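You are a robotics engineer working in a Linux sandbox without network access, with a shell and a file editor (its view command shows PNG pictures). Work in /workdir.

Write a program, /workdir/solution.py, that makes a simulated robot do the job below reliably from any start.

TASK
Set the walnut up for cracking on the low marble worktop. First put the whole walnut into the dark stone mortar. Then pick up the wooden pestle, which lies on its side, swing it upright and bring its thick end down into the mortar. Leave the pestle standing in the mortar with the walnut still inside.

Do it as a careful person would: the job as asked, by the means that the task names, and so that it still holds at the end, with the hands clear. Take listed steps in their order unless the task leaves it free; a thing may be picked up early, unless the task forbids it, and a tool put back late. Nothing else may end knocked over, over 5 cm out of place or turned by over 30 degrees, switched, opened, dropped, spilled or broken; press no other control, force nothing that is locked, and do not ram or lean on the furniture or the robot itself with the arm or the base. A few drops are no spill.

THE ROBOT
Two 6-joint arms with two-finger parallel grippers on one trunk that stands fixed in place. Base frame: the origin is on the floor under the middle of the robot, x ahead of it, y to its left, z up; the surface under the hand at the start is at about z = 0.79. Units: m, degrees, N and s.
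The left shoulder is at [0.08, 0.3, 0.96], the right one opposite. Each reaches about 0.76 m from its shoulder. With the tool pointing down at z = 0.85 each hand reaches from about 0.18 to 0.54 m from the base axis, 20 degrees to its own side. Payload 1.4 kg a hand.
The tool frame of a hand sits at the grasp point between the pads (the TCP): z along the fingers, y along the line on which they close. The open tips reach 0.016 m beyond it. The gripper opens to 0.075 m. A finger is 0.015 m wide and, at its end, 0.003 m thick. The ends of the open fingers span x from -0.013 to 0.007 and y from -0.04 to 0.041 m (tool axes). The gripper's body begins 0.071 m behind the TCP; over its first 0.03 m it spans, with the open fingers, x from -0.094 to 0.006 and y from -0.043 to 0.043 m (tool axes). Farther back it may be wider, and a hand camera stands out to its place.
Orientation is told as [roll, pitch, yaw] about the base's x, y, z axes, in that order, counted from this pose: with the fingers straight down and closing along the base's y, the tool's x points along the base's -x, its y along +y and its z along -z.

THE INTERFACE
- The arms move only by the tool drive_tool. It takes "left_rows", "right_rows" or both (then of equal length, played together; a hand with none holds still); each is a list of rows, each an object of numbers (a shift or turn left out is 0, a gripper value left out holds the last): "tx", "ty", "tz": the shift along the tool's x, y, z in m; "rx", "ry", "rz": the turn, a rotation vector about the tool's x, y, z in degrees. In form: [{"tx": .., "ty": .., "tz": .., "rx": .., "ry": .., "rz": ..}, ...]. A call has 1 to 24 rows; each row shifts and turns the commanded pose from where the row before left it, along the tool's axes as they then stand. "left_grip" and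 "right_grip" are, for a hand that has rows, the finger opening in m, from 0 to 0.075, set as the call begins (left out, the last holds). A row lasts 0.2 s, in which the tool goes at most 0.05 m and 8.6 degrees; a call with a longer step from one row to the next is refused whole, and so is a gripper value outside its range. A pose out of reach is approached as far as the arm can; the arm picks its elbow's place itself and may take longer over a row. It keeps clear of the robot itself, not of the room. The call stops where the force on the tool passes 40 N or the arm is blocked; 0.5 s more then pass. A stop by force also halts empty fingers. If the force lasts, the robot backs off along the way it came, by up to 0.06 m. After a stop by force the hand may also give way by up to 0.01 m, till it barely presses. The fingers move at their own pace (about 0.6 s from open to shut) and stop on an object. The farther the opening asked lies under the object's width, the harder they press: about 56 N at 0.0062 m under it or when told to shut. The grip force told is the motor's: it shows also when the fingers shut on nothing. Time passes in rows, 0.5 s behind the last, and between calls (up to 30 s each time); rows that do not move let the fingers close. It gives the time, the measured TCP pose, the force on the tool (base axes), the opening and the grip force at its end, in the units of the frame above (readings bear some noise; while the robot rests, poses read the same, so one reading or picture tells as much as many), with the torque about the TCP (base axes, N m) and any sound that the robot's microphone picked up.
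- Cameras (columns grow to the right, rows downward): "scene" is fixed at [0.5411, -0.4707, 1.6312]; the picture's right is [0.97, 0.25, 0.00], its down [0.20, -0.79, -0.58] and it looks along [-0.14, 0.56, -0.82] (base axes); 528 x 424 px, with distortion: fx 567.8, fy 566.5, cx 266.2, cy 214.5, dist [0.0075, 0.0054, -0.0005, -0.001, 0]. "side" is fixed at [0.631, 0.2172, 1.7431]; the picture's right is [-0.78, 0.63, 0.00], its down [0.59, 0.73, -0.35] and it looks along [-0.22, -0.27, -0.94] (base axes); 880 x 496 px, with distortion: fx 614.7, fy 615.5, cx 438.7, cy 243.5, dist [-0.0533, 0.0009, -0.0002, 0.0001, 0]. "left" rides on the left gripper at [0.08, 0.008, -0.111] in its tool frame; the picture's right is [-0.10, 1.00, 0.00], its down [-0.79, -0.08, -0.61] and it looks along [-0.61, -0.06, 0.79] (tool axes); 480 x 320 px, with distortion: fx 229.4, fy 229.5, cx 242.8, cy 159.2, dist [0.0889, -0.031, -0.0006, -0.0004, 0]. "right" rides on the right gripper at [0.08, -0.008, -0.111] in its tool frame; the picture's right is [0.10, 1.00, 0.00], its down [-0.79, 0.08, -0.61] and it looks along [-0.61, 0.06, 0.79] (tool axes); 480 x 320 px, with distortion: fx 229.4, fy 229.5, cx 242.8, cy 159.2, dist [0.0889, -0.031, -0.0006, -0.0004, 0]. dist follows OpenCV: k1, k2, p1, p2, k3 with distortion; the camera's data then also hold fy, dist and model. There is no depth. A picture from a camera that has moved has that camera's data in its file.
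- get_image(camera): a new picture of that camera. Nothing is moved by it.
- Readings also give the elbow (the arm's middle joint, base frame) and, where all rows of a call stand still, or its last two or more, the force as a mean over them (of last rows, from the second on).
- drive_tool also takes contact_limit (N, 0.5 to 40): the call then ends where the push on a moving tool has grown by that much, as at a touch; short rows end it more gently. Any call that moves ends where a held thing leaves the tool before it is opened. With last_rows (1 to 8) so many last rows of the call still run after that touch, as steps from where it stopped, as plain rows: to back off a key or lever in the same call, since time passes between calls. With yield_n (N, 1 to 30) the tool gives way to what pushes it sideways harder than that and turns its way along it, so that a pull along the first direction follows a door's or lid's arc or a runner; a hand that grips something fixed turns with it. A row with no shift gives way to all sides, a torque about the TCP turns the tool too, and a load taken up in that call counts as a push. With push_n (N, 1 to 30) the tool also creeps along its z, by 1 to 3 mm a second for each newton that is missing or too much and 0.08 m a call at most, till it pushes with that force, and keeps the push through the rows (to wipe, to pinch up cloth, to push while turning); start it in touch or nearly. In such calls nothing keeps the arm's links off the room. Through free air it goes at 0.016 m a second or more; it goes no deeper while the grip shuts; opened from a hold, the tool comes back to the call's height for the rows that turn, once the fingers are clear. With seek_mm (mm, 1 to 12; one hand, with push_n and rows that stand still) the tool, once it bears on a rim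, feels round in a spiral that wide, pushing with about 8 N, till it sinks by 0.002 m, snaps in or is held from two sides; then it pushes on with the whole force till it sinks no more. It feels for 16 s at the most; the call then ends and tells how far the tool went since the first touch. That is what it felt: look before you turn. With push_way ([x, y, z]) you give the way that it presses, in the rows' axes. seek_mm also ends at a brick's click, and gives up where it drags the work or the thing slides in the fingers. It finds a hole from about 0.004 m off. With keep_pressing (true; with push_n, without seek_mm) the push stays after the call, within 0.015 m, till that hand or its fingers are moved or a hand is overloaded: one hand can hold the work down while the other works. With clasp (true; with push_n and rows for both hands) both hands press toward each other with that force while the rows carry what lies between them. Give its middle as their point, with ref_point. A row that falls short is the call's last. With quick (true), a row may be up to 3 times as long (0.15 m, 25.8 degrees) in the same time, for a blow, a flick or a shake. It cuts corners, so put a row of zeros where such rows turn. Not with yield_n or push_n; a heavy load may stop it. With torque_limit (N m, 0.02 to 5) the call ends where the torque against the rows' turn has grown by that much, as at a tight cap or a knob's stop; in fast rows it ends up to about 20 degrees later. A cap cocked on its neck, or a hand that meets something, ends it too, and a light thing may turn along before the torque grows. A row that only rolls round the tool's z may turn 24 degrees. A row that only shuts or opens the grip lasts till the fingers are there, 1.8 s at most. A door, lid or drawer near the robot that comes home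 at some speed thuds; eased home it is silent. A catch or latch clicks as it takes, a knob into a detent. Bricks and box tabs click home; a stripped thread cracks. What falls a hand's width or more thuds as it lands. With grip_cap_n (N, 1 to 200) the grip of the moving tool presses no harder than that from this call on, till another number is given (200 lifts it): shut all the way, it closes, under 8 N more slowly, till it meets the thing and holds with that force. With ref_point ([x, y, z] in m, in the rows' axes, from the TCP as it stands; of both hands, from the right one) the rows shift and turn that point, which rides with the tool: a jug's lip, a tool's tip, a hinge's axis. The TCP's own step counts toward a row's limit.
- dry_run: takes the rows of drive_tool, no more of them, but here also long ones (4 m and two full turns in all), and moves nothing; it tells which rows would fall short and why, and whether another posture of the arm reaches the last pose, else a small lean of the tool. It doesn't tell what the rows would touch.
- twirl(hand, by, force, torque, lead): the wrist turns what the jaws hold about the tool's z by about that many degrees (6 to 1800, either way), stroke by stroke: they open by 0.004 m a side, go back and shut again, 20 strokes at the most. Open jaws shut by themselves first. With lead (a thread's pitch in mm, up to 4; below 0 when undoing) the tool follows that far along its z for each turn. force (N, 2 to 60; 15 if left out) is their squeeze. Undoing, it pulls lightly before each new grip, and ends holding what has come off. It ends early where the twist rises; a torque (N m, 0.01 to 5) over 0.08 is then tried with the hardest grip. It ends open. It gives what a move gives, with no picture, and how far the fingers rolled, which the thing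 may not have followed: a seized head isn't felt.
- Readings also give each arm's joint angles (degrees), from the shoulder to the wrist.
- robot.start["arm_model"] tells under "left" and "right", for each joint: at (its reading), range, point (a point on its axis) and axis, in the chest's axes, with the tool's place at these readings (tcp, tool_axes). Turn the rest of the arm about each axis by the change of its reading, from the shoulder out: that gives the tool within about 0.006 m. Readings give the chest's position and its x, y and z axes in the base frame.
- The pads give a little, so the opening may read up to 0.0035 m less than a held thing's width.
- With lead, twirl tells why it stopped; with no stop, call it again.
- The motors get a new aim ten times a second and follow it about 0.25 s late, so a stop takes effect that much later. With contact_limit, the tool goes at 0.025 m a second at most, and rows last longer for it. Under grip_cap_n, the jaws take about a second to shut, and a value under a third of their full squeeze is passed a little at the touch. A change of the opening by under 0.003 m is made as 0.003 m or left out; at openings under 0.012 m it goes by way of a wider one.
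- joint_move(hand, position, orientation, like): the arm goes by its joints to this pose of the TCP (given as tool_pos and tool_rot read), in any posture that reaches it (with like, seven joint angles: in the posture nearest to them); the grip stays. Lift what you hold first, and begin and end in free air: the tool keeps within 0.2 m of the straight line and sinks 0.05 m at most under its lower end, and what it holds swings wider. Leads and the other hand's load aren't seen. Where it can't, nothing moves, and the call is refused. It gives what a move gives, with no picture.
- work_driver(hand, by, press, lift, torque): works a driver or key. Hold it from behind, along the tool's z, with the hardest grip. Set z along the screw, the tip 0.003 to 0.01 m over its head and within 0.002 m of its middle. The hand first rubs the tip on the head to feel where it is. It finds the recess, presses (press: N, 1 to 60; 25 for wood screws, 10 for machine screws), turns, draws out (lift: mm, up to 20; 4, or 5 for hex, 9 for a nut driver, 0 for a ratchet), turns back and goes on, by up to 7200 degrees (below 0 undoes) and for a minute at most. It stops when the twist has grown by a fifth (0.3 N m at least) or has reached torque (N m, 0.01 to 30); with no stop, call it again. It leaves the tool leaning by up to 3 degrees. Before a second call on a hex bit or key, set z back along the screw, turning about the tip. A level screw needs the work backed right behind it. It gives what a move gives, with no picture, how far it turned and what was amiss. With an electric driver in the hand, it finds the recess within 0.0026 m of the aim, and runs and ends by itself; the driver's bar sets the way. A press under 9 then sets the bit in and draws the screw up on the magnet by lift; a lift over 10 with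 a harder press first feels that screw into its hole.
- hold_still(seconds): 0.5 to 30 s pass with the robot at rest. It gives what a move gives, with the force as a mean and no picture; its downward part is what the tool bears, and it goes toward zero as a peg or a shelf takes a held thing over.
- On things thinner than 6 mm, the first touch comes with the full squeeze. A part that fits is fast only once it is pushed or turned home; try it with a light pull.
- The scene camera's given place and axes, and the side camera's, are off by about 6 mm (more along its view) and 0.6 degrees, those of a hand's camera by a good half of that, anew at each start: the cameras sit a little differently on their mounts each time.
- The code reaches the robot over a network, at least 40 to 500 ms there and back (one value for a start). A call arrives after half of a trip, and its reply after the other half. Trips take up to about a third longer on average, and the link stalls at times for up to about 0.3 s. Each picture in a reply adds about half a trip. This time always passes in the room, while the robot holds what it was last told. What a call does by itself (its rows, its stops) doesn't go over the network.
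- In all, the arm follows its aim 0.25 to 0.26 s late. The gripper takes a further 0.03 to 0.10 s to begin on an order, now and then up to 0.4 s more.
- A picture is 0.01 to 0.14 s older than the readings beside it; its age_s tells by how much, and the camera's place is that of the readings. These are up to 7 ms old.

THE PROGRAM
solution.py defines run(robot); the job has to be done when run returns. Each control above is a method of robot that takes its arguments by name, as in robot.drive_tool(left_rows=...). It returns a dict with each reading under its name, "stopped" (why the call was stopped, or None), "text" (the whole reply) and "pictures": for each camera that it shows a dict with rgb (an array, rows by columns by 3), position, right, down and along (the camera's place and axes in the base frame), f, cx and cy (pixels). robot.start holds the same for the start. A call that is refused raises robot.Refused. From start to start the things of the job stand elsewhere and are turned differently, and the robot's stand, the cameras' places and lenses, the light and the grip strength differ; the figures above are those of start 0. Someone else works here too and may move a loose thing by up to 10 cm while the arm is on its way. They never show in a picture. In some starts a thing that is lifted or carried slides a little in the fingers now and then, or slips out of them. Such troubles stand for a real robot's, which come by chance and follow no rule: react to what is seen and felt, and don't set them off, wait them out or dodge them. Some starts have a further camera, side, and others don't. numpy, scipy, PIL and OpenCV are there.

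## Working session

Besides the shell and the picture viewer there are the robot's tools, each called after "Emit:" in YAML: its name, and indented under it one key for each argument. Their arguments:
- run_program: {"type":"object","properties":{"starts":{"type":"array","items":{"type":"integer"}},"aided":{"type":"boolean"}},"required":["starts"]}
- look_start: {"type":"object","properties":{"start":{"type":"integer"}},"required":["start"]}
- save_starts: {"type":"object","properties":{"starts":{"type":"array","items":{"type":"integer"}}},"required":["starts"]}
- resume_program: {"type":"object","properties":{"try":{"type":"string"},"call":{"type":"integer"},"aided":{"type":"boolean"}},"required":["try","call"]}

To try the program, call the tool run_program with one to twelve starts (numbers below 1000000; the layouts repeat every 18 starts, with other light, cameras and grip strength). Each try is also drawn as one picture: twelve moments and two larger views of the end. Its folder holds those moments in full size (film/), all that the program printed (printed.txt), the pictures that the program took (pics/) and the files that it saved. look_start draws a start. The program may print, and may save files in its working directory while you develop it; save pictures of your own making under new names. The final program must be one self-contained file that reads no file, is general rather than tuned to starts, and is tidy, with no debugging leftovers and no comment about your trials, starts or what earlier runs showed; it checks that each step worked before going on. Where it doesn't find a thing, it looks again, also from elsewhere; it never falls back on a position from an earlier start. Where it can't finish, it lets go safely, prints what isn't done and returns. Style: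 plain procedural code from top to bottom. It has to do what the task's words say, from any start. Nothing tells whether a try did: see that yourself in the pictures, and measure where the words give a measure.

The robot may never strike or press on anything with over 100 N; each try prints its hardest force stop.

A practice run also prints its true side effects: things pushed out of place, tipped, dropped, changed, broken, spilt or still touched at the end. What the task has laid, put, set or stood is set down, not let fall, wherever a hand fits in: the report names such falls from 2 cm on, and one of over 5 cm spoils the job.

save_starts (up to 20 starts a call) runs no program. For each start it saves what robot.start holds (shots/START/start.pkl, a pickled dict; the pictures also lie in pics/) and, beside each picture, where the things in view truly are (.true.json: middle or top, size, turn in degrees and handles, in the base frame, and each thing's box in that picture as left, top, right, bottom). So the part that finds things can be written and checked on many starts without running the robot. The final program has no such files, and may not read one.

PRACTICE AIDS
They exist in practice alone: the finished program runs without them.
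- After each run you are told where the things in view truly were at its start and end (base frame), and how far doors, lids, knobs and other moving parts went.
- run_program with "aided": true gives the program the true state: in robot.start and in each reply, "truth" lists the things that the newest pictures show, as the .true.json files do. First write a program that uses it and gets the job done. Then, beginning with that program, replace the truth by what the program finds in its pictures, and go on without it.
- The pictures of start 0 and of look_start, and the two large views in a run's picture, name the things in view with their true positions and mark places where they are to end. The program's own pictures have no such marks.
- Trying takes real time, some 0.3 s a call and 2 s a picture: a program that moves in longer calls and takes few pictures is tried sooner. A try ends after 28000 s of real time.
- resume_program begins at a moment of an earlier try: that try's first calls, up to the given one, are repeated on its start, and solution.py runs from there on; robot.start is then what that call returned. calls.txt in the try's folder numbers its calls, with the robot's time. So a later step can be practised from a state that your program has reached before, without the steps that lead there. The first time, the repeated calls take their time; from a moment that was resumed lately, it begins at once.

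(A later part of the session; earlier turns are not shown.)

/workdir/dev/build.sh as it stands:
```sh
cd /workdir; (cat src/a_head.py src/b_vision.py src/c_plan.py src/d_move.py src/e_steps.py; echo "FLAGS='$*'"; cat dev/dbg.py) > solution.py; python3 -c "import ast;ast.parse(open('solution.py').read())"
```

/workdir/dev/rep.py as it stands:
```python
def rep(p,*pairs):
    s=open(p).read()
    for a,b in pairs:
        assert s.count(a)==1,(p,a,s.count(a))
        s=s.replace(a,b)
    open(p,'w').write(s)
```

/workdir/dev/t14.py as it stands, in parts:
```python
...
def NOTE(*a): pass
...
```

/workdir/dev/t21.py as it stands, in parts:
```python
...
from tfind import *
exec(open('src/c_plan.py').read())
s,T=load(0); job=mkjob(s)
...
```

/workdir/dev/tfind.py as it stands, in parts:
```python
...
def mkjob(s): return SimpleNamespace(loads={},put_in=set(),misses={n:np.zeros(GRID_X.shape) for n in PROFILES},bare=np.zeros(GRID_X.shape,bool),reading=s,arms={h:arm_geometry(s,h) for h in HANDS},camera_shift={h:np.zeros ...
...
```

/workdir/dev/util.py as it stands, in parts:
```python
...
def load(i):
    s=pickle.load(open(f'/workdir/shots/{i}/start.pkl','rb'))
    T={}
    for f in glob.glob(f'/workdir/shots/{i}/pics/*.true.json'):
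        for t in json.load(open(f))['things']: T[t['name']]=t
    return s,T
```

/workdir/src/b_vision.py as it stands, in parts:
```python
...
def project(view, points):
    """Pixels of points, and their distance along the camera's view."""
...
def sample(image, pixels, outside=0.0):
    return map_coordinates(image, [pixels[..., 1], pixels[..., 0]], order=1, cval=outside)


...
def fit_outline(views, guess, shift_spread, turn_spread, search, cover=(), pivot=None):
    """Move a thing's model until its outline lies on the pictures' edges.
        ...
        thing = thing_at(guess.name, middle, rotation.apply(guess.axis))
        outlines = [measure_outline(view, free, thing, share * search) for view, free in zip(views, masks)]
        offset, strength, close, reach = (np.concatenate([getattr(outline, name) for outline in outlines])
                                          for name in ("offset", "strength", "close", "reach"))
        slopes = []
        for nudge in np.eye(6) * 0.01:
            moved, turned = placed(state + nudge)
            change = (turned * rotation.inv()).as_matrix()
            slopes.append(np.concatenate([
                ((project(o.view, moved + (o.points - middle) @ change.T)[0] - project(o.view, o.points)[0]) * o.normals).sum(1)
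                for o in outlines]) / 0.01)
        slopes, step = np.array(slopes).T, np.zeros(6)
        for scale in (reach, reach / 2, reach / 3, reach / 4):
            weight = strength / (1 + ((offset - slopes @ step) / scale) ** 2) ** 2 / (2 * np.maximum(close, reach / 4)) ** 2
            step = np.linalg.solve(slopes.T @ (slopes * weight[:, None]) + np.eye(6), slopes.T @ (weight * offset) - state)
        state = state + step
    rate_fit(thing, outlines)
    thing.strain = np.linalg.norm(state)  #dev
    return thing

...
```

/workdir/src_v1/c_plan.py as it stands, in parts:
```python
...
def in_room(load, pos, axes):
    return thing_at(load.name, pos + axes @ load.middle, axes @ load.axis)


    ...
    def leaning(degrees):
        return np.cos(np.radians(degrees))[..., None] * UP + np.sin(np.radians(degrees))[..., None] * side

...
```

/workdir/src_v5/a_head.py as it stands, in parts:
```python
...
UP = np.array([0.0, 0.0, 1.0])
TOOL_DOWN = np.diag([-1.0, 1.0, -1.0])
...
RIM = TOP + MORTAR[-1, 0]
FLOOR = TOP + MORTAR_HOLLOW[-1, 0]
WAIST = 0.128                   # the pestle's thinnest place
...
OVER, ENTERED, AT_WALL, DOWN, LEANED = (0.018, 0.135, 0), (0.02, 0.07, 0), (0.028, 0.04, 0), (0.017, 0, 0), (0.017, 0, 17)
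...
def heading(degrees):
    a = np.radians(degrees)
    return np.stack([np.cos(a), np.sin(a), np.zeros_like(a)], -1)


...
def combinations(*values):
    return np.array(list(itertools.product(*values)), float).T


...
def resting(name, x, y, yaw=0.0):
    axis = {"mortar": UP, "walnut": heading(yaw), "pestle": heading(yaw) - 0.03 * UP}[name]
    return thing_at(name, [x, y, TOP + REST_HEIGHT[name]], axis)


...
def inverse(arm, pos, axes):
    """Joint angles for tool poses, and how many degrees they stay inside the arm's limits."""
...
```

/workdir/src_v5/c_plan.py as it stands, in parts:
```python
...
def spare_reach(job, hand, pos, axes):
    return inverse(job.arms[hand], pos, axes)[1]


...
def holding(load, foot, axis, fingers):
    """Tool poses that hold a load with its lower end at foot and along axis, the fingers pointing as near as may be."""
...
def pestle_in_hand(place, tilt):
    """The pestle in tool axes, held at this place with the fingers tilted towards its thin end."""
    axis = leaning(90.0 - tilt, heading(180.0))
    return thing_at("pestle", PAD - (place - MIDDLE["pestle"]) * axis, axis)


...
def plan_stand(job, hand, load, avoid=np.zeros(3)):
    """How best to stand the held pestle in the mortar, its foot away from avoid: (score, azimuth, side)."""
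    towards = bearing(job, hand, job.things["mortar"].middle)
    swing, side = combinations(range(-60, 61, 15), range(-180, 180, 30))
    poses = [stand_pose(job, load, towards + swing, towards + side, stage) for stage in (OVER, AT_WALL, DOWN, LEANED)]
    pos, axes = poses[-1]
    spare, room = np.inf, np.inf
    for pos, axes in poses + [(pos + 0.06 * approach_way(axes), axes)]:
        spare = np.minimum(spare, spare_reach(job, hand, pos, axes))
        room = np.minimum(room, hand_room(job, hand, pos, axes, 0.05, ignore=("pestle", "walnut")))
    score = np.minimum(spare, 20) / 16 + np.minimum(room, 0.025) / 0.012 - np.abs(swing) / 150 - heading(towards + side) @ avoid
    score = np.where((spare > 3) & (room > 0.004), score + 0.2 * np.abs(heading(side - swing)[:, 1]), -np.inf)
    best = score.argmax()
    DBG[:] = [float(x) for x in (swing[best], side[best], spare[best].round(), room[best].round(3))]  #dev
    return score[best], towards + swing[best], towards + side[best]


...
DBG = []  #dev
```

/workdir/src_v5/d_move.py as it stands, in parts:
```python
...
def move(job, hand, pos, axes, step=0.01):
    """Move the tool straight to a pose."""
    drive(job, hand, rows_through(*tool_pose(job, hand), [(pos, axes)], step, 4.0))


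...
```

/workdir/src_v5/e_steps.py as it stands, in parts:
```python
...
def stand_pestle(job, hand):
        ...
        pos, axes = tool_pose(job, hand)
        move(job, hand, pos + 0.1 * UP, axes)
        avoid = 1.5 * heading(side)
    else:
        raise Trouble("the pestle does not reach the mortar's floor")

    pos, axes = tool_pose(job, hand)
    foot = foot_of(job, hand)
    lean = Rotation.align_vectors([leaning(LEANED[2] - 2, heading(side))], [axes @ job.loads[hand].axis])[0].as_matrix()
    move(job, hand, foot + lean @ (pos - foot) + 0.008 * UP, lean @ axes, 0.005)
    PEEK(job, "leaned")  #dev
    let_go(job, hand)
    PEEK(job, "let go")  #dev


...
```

```bash
cd /workdir; python3 - <<'E'
import sys; sys.path.insert(0,'dev')
from rep import rep
rep('src/c_plan.py',
("""    best = score.argmax()
    DBG[:] = [float(x) for x in (swing[best], side[best], spare""","""    best = (score + np.minimum(spare, 35) / 25).argmax()       # the soft arm may need more reach than planned
    DBG[:] = [float(x) for x in (swing[best], side[best], spare"""))
rep('src/e_steps.py',
("""    lean = Rotation.align_vectors([leaning(LEANED[2] - 2, heading(side))], [axes @ job.loads[hand].axis])[0].as_matrix()
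    move(job, hand, foot + lean @ (pos - foot) + 0.008 * UP, lean @ axes, 0.005)
""","""    for degrees in (15, 13, 11, 9):
        lean = Rotation.align_vectors([leaning(degrees, heading(side))], [axes @ job.loads[hand].axis])[0].as_matrix()
        leaned = foot + lean @ (pos - foot) + 0.008 * UP, lean @ axes
        if spare_reach(job, hand, *leaned) > 8:
            break
    NOTE("lean", degrees, spare_reach(job, hand, *leaned).round())  #dev
    move(job, hand, *leaned, 0.005)
"""))
E
cat > dev/t28.py <<'E'
import sys; sys.path.insert(0,'dev')
from tfind import *
exec(open('src/c_plan.py').read())
s,T=load(0); job=mkjob(s)
for m,av in (((.70,-.04),(-.72,-.36)),((.70,-.04),(-.61,.11)),((.70,-.04),(-1.2,-.5)),((.755,.02),(-1.2,0)),((.755,.02),(-.6,.6)),((.45,-.04),(-.54,.9)),((.45,-.04),(.54,.9)),((.6,0),(-.9,.1))):
    job.things={'mortar':resting('mortar',*m)}
    print(m,av,round(plan_stand(job,'left',pestle_in_hand(WAIST,0),np.r_[av,0])[0],2),DBG)
job.things={'mortar':resting('mortar',.7,-.04)}
for p,r in (([0.7293, -0.0292, 0.9343],[169.9, -87.7, 161.2]),([0.7485, -0.0192, 0.888],[-40.5, -73.5, 11.3]),([0.758, -0.0146, 0.9353],[-55.7, -77.7, 26.9]),([0.739, -0.0316, 0.9416],[178.0, -84.0, 153.1]),([0.7637, -0.0196, 0.9419],[-81.1, -80.4, 52.3])):
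    R=Rotation.from_euler('xyz',r,degrees=True).as_matrix()@TOOL_DOWN; q,sp=inverse(job.arms['left'],np.array(p),R); print(q.round(1),sp.round(1))
E
python3 dev/t28.py
```

```text
(0.7, -0.04) (-0.72, -0.36) 4.19 [0.0, 90.0, 28.0, 0.027]
(0.7, -0.04) (-0.61, 0.11) 3.72 [0.0, 90.0, 28.0, 0.027]
(0.7, -0.04) (-1.2, -0.5) 4.54 [0.0, 90.0, 28.0, 0.027]
(0.755, 0.02) (-1.2, 0) 2.95 [0.0, 120.0, 14.0, 0.027]
(0.755, 0.02) (-0.6, 0.6) 3.01 [0.0, -120.0, 14.0, 0.027]
(0.45, -0.04) (-0.54, 0.9) 4.33 [30.0, -30.0, 24.0, 0.027]
(0.45, -0.04) (0.54, 0.9) 4.41 [15.0, -60.0, 21.0, 0.028]
(0.6, 0) (-0.9, 0.1) 4.27 [-15.0, 30.0, 35.0, 0.025]
[-25.4  69.1  54.4 -35.7  -3.5   0.3] 32.1
[-22.7  85.5  17.8  -0.7  -7.5  -9.2] 0.3
[-22.2  83.3  16.7  -3.1  -7.2  -9.3] 0.2
[-25.2  72.8  48.9 -37.7  -3.7  -0.2] 24.1
[-22.5  84.9  17.1 -10.4  -6.4  -9.3] 0.2
```

```bash
cd /workdir; cat > dev/final.sh <<'E'
cd /workdir; cat src/a_head.py src/b_vision.py src/c_plan.py src/d_move.py src/e_steps.py | grep -v '#dev$' > solution.py
python3 -c "import ast;ast.parse(open('solution.py').read())"
E
sh dev/final.sh; wc solution.py; grep -nE "NOTE|SHOW|TRACE|PEEK|TELL|RELATE|DBG|DEBUG|strain|truth|#dev|open\(" solution.py; awk 'length>130{print FILENAME": "FNR": "length}' solution.py; python3 -m pyflakes solution.py 2>&1 | head; python3 - <<'E'
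import ast,re,collections
src=open('/workdir/solution.py').read(); t=ast.parse(src)
names=collections.Counter(re.findall(r'[A-Za-z_]\w*',src))
for n in t.body:
    ids=[n.name] if isinstance(n,(ast.FunctionDef,ast.ClassDef)) else [x.id for a in getattr(n,'targets',[]) for x in ast.walk(a) if isinstance(x,ast.Name)]
    for i in ids:
        if names[i]<2: print('unused',i)
for f in ast.walk(t):
    if isinstance(f,ast.FunctionDef):
        st={x.id for x in ast.walk(f) if isinstance(x,ast.Name) and isinstance(x.ctx,ast.Store)}|{a.arg for a in f.args.args}
        ld={x.id for x in ast.walk(f) if isinstance(x,ast.Name) and isinstance(x.ctx,ast.Load)}
        if st-ld-{'_'}: print(f.name,st-ld-{'_'})
print(re.findall(r'\n\n\n\n+|[^\n]\n\n?(?:def|class) \w+',src))
E
```

```text
 1422  9116 71341 solution.py
solution.py: 578: 136
solution.py: 580: 132
solution.py: 779: 135
solution.py: 787: 132
solution.py: 837: 137
solution.py: 1152: 138
python3.13: No module named pyflakes
unused run
['y\n\ndef unit', 's\n\ndef arm_geometry', 'g\n\ndef rows_through', 's\n\ndef fixed_views', 'n\n\ndef turn_of', 'b\n\ndef put_walnut_in']
```

```bash
cd /workdir; awk 'length>124{print FNR": "length": "$0}' solution.py
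```

```text
307: 126:                     cv2.circle(hidden, (int(pixel[0]), int(pixel[1])), int(view.f * (0.8 * radius + 0.011) / distance), 1, -1)
393: 129:     rise = np.max([sample(feature, spots + across, np.nan) - sample(feature, spots - across, np.nan) for feature in features], 0)
470: 128:                 ((project(o.view, moved + (o.points - middle) @ change.T)[0] - project(o.view, o.points)[0]) * o.normals).sum(1)
574: 130:     """Ways in which the pestle can rest in the mortar or across its rim: its thick end, from the floor's middle, and its axis."""
578: 136:     across = combinations(range(0, 360, 10), [90], np.arange(-0.04, 0.041, 0.01), [RIM - FLOOR + 0.014], np.arange(-0.13, -0.04, 0.015))
580: 132:     return ahead[:, None] * heading(side) + aside[:, None] * heading(side + 90) + height[:, None] * UP, leaning(lean, heading(side))
779: 135:     pitch, ahead, height = combinations(range(15, 86, 5), np.arange(-0.025, 0.021, 0.005), np.arange(FLOOR + 0.02, RIM + 0.025, 0.004))
787: 132:     cost = np.where(good, height - 0.7 * np.minimum(room, 0.014) + 0.2 * np.abs(ahead) + 0.0015 * np.maximum(12 - spare, 0), np.inf)
825: 128:     score = np.minimum(spare, 20) / 16 + np.minimum(room, 0.025) / 0.012 - np.abs(swing) / 150 - heading(towards + side) @ avoid
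837: 137:         axes = np.array([holding(pestle_in_hand(*hold), pestle.middle, pestle.axis, way)[1] for *hold, way in zip(place, tilt, fingers)])
1147: 127:         fit = fit_outline([view], in_room(load, pos, axes), axes @ np.diag([0.006, 0.001, 0.006]), np.diag([20, 20, 20]), 0.01)
1152: 138:         fits = [fit_outline([view], in_room(guess, pos, axes), axes @ np.diag([0.004, 0.001, 0.003]), axes @ np.diag([0.01, 5, 1]), 0.008)
```

```bash
cd /workdir; python3 - <<'E'
import sys; sys.path.insert(0,'dev')
from rep import rep
rep('src/b_vision.py',
("""                    cv2.circle(hidden, (int(pixel[0]), int(pixel[1])), int(view.f * (0.8 * radius + 0.011) / distance), 1, -1)
""","""                    size = view.f * (0.8 * radius + 0.011) / distance
                    cv2.circle(hidden, (int(pixel[0]), int(pixel[1])), int(size), 1, -1)
"""),
("""    rise = np.max([sample(feature, spots + across, np.nan) - sample(feature, spots - across, np.nan) for feature in features], 0)
""","""    rise = np.max([sample(feature, spots + across, np.nan) - sample(feature, spots - across, np.nan)
                   for feature in features], 0)
"""),
("""            slopes.append(np.concatenate([
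                ((project(o.view, moved + (o.points - middle) @ change.T)[0] - project(o.view, o.points)[0]) * o.normals).sum(1)
                for o in outlines]) / 0.01)
""","""            shifts = [project(o.view, moved + (o.points - middle) @ change.T)[0] - project(o.view, o.points)[0]
                      for o in outlines]
            slopes.append(np.concatenate([(shift * o.normals).sum(1) for shift, o in zip(shifts, outlines)]) / 0.01)
"""),
("""    \"\"\"Ways in which the pestle can rest in the mortar or across its rim: its thick end, from the floor's middle, and its axis.\"\"\"
""","""    \"\"\"Ways in which the pestle can rest in the mortar or across its rim.

    Gives the places of its thick end, counted from the floor's middle, and its axes.
    \"\"\"
"""),
("""    across = combinations(range(0, 360, 10), [90], np.arange(-0.04, 0.041, 0.01), [RIM - FLOOR + 0.014], np.arange(-0.13, -0.04, 0.015))
""","""    across = combinations(range(0, 360, 10), [90], np.arange(-0.04, 0.041, 0.01), [RIM - FLOOR + 0.014],
                          np.arange(-0.13, -0.04, 0.015))
"""),
("""    return ahead[:, None] * heading(side) + aside[:, None] * heading(side + 90) + height[:, None] * UP, leaning(lean, heading(side))
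""","""    foot = ahead[:, None] * heading(side) + aside[:, None] * heading(side + 90) + height[:, None] * UP
    return foot, leaning(lean, heading(side))
"""))
rep('src/c_plan.py',
("""    pitch, ahead, height = combinations(range(15, 86, 5), np.arange(-0.025, 0.021, 0.005), np.arange(FLOOR + 0.02, RIM + 0.025, 0.004))
""","""    pitch, ahead, height = combinations(range(15, 86, 5), np.arange(-0.025, 0.021, 0.005),
                                        np.arange(FLOOR + 0.02, RIM + 0.025, 0.004))
"""),
("""    cost = np.where(good, height - 0.7 * np.minimum(room, 0.014) + 0.2 * np.abs(ahead) + 0.0015 * np.maximum(12 - spare, 0), np.inf)
""","""    cost = height - 0.7 * np.minimum(room, 0.014) + 0.2 * np.abs(ahead) + 0.0015 * np.maximum(12 - spare, 0)
    cost = np.where(good, cost, np.inf)
"""),
("""    score = np.minimum(spare, 20) / 16 + np.minimum(room, 0.025) / 0.012 - np.abs(swing) / 150 - heading(towards + side) @ avoid
    score = np.where((spare > 3) & (room > 0.004), score + 0.2 * np.abs(heading(side - swing)[:, 1]), -np.inf)
""","""    score = np.minimum(spare, 20) / 16 + np.minimum(room, 0.025) / 0.012 - np.abs(swing) / 150
    score += 0.2 * np.abs(heading(side - swing)[:, 1]) - heading(towards + side) @ avoid
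    score = np.where((spare > 3) & (room > 0.004), score, -np.inf)
"""),
("""        axes = np.array([holding(pestle_in_hand(*hold), pestle.middle, pestle.axis, way)[1] for *hold, way in zip(place, tilt, fingers)])
""","""        axes = np.array([holding(pestle_in_hand(*hold), pestle.middle, pestle.axis, way)[1]
                         for *hold, way in zip(place, tilt, fingers)])
"""))
rep('src/e_steps.py',
("""        fit = fit_outline([view], in_room(load, pos, axes), axes @ np.diag([0.006, 0.001, 0.006]), np.diag([20, 20, 20]), 0.01)
""","""        spreads = axes @ np.diag([0.006, 0.001, 0.006]), np.diag([20, 20, 20])
        fit = fit_outline([view], in_room(load, pos, axes), *spreads, 0.01)
"""),
("""        fits = [fit_outline([view], in_room(guess, pos, axes), axes @ np.diag([0.004, 0.001, 0.003]), axes @ np.diag([0.01, 5, 1]), 0.008)
                for guess in guesses]
""","""        spreads = axes @ np.diag([0.004, 0.001, 0.003]), axes @ np.diag([0.01, 5, 1])
        fits = [fit_outline([view], in_room(guess, pos, axes), *spreads, 0.008) for guess in guesses]
"""))
E
python3 dev/t28.py | head -3; python3 dev/t14.py '01[3-5]*'; sh dev/build.sh noside; cat dev/sum.sh; python3 -c "
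for s in (360004,720012,590664,900004,613450,277781): print(s,s%18)"
```

```text
(0.7, -0.04) (-0.72, -0.36) 4.19 [0.0, 90.0, 28.0, 0.027]
(0.7, -0.04) (-0.61, 0.11) 3.72 [0.0, 90.0, 28.0, 0.027]
(0.7, -0.04) (-1.2, -0.5) 4.54 [0.0, 90.0, 28.0, 0.027]
Counter({(1, False, False, ('ok', 'ok', 'ok')): 24, (1, False, True, ('ok', 'ok', 'ok')): 16, (1, True, True, ('ok', 'ok', 'ok')): 13, (1, True, True, ('ok', 'ok', '-')): 13, (2, False, False, ('ok', 'ok', 'ok')): 6, (2, False, True, ('ok', 'ok', 'ok')): 6, (2, True, True, ('ok', 'ok', 'ok')): 6, (1, False, True, ('ok', 'ok', '-')): 6, (1, False, True, ('ok', '-', 'ok')): 4, (1, False, False, ('ok', '-', 'ok')): 4, (1, True, True, ('ok', '-', '-')): 1, (1, False, False, ('ok', 'ok', '-')): 1, (1, False, False, ('ok', '-', '-')): 1})
('014_start40001', [18], ['ok', '-', 'ok'], False, True)
('014_start40003', [28], ['ok', '-', '-'], True, True)
('014_start40005', [0], ['ok', '-', 'ok'], False, False)
('014_start40005', [9], ['ok', '-', 'ok'], False, False)
('015_start40005', [0], ['ok', '-', 'ok'], False, False)
('015_start40005', [9], ['ok', '-', 'ok'], False, False)
('015_start40005', [23], ['ok', '-', 'ok'], False, True)
('015_start40010', [7], ['ok', '-', '-'], False, False)
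('015_start40010', [28], ['ok', '-', 'ok'], False, True)
('015_start40013', [18], ['ok', '-', 'ok'], False, True)
# short account of runs: troubles, stand details
for r in "$@"; do echo "== $r"; sh dev/tr.sh $r 200 | grep "TROUBLE\|^stand \|^grasp \|^release \|relative\|seen-kin\|TRUE first\|TRUE slid\|TRUE le\|^first\|^slid\|standing?\|Traceback"| sed 's/mortar \[[^|]*| walnut \[[^|]*| pestle/pestle/; s/relative error/err/' | cut -c1-130; done
360004 4
720012 12
590664 12
900004 4
613450 10
277781 5
```

Emit:
run_program:
  starts: [360004,720012,590664]

```text
start 360004: the program ran to its end; ended at 146 s after 78 calls; force stops 0; side effects: none; picture: runs/019_start360004/film.png
truly, at the start (base frame, m): walnut middle [0.459, -0.133, 0.806], turned -49.0 degrees; stone mortar middle [0.755, 0.024, 0.848], turned -95.0 degrees; pestle middle [0.6, 0.2, 0.807], turned 0.0 degrees; curtain ring middle [0.382, -0.316, 0.7], slid to 0.0 (shut 0.0, open 0.558); curtain ring middle [0.382, 0.368, 0.7], slid to 0.0 (shut 0.0, open 0.08); curtain ring middle [0.382, 0.226, 0.7], slid to 0.0 (shut 0.0, open 0.159); curtain ring middle [0.382, -0.202, 0.7], slid to 0.0 (shut 0.0, open 0.478); curtain ring middle [0.382, -0.405, 0.7], slid to 0.0 (shut 0.0, open 0.638); curtain ring middle [0.382, 0.105, 0.7], slid to 0.0 (shut 0.0, open 0.239); curtain ring middle [0.382, -0.494, 0.7], slid to 0.0 (shut 0.0, open 0.718); curtain ring middle [0.382, -0.09, 0.7], slid to 0.0 (shut 0.0, open 0.399); pecorino piece middle [0.67, -0.34, 0.825], turned -96.0 degrees; pecorino piece middle [0.67, -0.4, 0.825], turned -82.0 degrees; wooden board middle [0.7, -0.37, 0.8], turned -90.0 degrees; dry bread crust middle [0.725, -0.34, 0.825], turned -98.0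 degrees; dry bread crust middle [0.725, -0.4, 0.825], turned -95.0 degrees
truly, at the end (base frame, m): walnut middle [0.758, 0.043, 0.835], turned -34.0 degrees; stone mortar middle [0.755, 0.024, 0.848], turned -95.0 degrees; pestle middle [0.742, -0.015, 0.915], turned 168.0 degrees; curtain ring middle [0.382, -0.202, 0.7], slid to 0.0 (shut 0.0, open 0.478); pecorino piece middle [0.67, -0.34, 0.825], turned -96.0 degrees; pecorino piece middle [0.67, -0.4, 0.825], turned -82.0 degrees; curtain ring middle [0.382, -0.09, 0.7], slid to 0.0 (shut 0.0, open 0.399); wooden board middle [0.7, -0.37, 0.8], turned -90.0 degrees; dry bread crust middle [0.725, -0.34, 0.825], turned -98.0 degrees; dry bread crust middle [0.725, -0.4, 0.825], turned -95.0 degrees; curtain ring middle [0.382, -0.001, 0.7], slid to 0.0 (shut 0.0, open 0.319)
truly, parts that move: curtain ring slides from 0 (shut) to 558 (open) mm: 0 at the start, 0 to 0 on the way, 0 at the end; curtain ring slides from 0 (shut) to 80 (open) mm: 0 at the start, 0 to 0 on the way, 0 at the end; curtain ring slides from 0 (shut) to 159 (open) mm: 0 at the start, 0 to 0 on the way, 0 at the end; curtain ring slides from 0 (shut) to 478 (open) mm: 0 at the start, 0 to 0 on the way, 0 at the end; curtain ring slides from 0 (shut) to 638 (open) mm: 0 at the start, 0 to 0 on the way, 0 at the end; curtain ring slides from 0 (shut) to 239 (open) mm: 0 at the start, 0 to 0 on the way, 0 at the end; curtain ring slides from 0 (shut) to 718 (open) mm: 0 at the start, 0 to 0 on the way, 0 at the end; curtain ring slides from 0 (shut) to 399 (open) mm: 0 at the start, 0 to 0 on the way, 0 at the end
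The walnut is in the mortar and the pestle stands in it.

start 720012: the program ran to its end; ended at 156 s after 95 calls; force stops 0; side effects: none; picture: runs/019_start720012/film.png
truly, at the start (base frame, m): walnut middle [0.643, -0.239, 0.806], turned 93.0 degrees; stone mortar middle [0.7, -0.043, 0.848], turned 94.0 degrees; pestle middle [0.6, 0.1, 0.807], turned 0.0 degrees; curtain ring middle [0.382, -0.302, 0.7], slid to 0.0 (shut 0.0, open 0.478); curtain ring middle [0.382, 0.268, 0.7], slid to 0.0 (shut 0.0, open 0.08); curtain ring middle [0.382, -0.19, 0.7], slid to 0.0 (shut 0.0, open 0.399); curtain ring middle [0.382, -0.416, 0.7], slid to 0.0 (shut 0.0, open 0.558); curtain ring middle [0.382, 0.126, 0.7], slid to 0.0 (shut 0.0, open 0.159); curtain ring middle [0.382, -0.101, 0.7], slid to 0.0 (shut 0.0, open 0.319); curtain ring middle [0.382, -0.505, 0.7], slid to 0.0 (shut 0.0, open 0.638); pecorino piece middle [0.67, -0.44, 0.825], turned -96.0 degrees; pecorino piece middle [0.67, -0.5, 0.825], turned -82.0 degrees; wooden board middle [0.7, -0.47, 0.8], turned -90.0 degrees; dry bread crust middle [0.725, -0.44, 0.825], turned -98.0 degrees; dry bread crust middle [0.725, -0.5, 0.825], turned -95.0 degrees
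truly, at the end (base frame, m): walnut middle [0.682, -0.049, 0.834], turned 116.0 degrees; stone mortar middle [0.7, -0.043, 0.848], turned 94.0 degrees; pestle middle [0.725, -0.009, 0.915], turned 106.0 degrees; curtain ring middle [0.382, -0.101, 0.7], slid to 0.0 (shut 0.0, open 0.319); pecorino piece middle [0.67, -0.44, 0.825], turned -96.0 degrees; pecorino piece middle [0.67, -0.5, 0.825], turned -82.0 degrees; dry bread crust middle [0.725, -0.44, 0.825], turned -98.0 degrees; wooden board middle [0.7, -0.47, 0.8], turned -90.0 degrees; dry bread crust middle [0.725, -0.5, 0.825], turned -95.0 degrees
truly, parts that move: curtain ring slides from 0 (shut) to 478 (open) mm: 0 at the start, 0 to 0 on the way, 0 at the end; curtain ring slides from 0 (shut) to 80 (open) mm: 0 at the start, 0 to 0 on the way, 0 at the end; curtain ring slides from 0 (shut) to 399 (open) mm: 0 at the start, 0 to 0 on the way, 0 at the end; curtain ring slides from 0 (shut) to 558 (open) mm: 0 at the start, 0 to 0 on the way, 0 at the end; curtain ring slides from 0 (shut) to 159 (open) mm: 0 at the start, 0 to 0 on the way, 0 at the end; curtain ring slides from 0 (shut) to 319 (open) mm: 0 at the start, 0 to 0 on the way, 0 at the end; curtain ring slides from 0 (shut) to 638 (open) mm: 0 at the start, 0 to 0 on the way, 0 at the end; oven door turns from 0 (shut) to 88 (open) degrees: -0 at the start, -0 to -0 on the way, -0 at the end
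The walnut is in the mortar and the pestle stands in it.

start 590664: the program ran to its end; ended at 135 s after 80 calls; force stops 0; side effects: none; picture: runs/019_start590664/film.png
truly, at the start (base frame, m): walnut middle [0.643, -0.239, 0.806], turned 93.0 degrees; stone mortar middle [0.7, -0.043, 0.848], turned 94.0 degrees; pestle middle [0.6, 0.1, 0.807], turned 0.0 degrees; curtain ring middle [0.382, -0.302, 0.7], slid to 0.0 (shut 0.0, open 0.478); curtain ring middle [0.382, 0.268, 0.7], slid to 0.0 (shut 0.0, open 0.08); curtain ring middle [0.382, -0.19, 0.7], slid to 0.0 (shut 0.0, open 0.399); curtain ring middle [0.382, -0.416, 0.7], slid to 0.0 (shut 0.0, open 0.558); curtain ring middle [0.382, 0.126, 0.7], slid to 0.0 (shut 0.0, open 0.159); curtain ring middle [0.382, -0.101, 0.7], slid to 0.0 (shut 0.0, open 0.319); curtain ring middle [0.382, -0.505, 0.7], slid to 0.0 (shut 0.0, open 0.638); pecorino piece middle [0.67, -0.44, 0.825], turned -96.0 degrees; pecorino piece middle [0.67, -0.5, 0.825], turned -82.0 degrees; wooden board middle [0.7, -0.47, 0.8], turned -90.0 degrees; dry bread crust middle [0.725, -0.44, 0.825], turned -98.0 degrees; dry bread crust middle [0.725, -0.5, 0.825], turned -95.0 degrees
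truly, at the end (base frame, m): walnut middle [0.71, -0.027, 0.835], turned 113.0 degrees; stone mortar middle [0.7, -0.043, 0.848], turned 94.0 degrees; pestle middle [0.688, -0.082, 0.915], turned -175.0 degrees; curtain ring middle [0.382, -0.19, 0.7], slid to 0.0 (shut 0.0, open 0.399); curtain ring middle [0.382, -0.101, 0.7], slid to 0.0 (shut 0.0, open 0.319); pecorino piece middle [0.67, -0.44, 0.825], turned -96.0 degrees; pecorino piece middle [0.67, -0.5, 0.825], turned -82.0 degrees; dry bread crust middle [0.725, -0.44, 0.825], turned -98.0 degrees; wooden board middle [0.7, -0.47, 0.8], turned -90.0 degrees; dry bread crust middle [0.725, -0.5, 0.825], turned -95.0 degrees
truly, parts that move: curtain ring slides from 0 (shut) to 478 (open) mm: 0 at the start, 0 to 0 on the way, 0 at the end; curtain ring slides from 0 (shut) to 80 (open) mm: 0 at the start, 0 to 0 on the way, 0 at the end; curtain ring slides from 0 (shut) to 399 (open) mm: 0 at the start, 0 to 0 on the way, 0 at the end; curtain ring slides from 0 (shut) to 558 (open) mm: 0 at the start, 0 to 0 on the way, 0 at the end; curtain ring slides from 0 (shut) to 159 (open) mm: 0 at the start, 0 to 0 on the way, 0 at the end; curtain ring slides from 0 (shut) to 319 (open) mm: 0 at the start, 0 to 0 on the way, 0 at the end; curtain ring slides from 0 (shut) to 638 (open) mm: 0 at the start, 0 to 0 on the way, 0 at the end; oven door turns from 0 (shut) to 88 (open) degrees: -0 at the start, -0 to -0 on the way, -0 at the end
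The walnut is in the mortar and the pestle stands in it.
```

```bash
cd /workdir; grep -E "^stand |^lean |TROUBLE|out of reach|^release|^first touch|^slid" runs/019*/trace.txt | cut -c1-200; sh dev/final.sh; sed -n 1,60p solution.py >/dev/null; python3 -c "
import random
random.seed(7)
used=set([511,7342,18205,93417,152008,274113,366950,481237,590664,702391,845518,967075,120600,231301,342002,452703,563404,674104,784805,895506,60308,171010,281711,392414,180004,360004,540011,720012])
out=[]
for l in range(18):
    while True:
        s=random.randrange(2000,999999)
        if s%18==l and s not in used and not 40000<=s<40020: out.append(s); break
print(out)"
```

```text
runs/019_start360004/trace.txt:release 0.9045999998487533 [0.909, 70.0, -0.005, 0.007, 13.0] [0.7377 0.0329 0.9102]
runs/019_start360004/trace.txt:stand 4.14 [0.0, -90.0, 16.0, 0.027] [ 0.   0.9 -0. ]
runs/019_start360004/trace.txt:first touch [-0.007 -0.028 -0.011]
runs/019_start360004/trace.txt:lean 15 23.0
runs/019_start590664/trace.txt:release 0.8944039230588824 [0.897, 60.0, 0.015, 0.007, 17.0] [ 0.7052 -0.0391  0.8975]
runs/019_start590664/trace.txt:stand 3.7 [0.0, -90.0, 34.0, 0.028] [ 0.36 -0.   -0.  ]
runs/019_start590664/trace.txt:first touch [-0.   -0.02  0.  ]
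runs/019_start590664/trace.txt:lean 15 37.0
runs/019_start720012/trace.txt:release 0.8958675263641727 [0.901, 55.0, 0.0, 0.007, 12.0] [ 0.6935 -0.0442  0.8989]
runs/019_start720012/trace.txt:stand 4.19 [0.0, 90.0, 26.0, 0.025] [-0.72 -0.36 -0.  ]
runs/019_start720012/trace.txt:first touch [0.018 0.013 0.006]
runs/019_start720012/trace.txt:lean 15 27.0
[385452, 131815, 613316, 585705, 600646, 715451, 490218, 920005, 369188, 522801, 469288, 365861, 261642, 522625, 453434, 907953, 160252, 172187]
```

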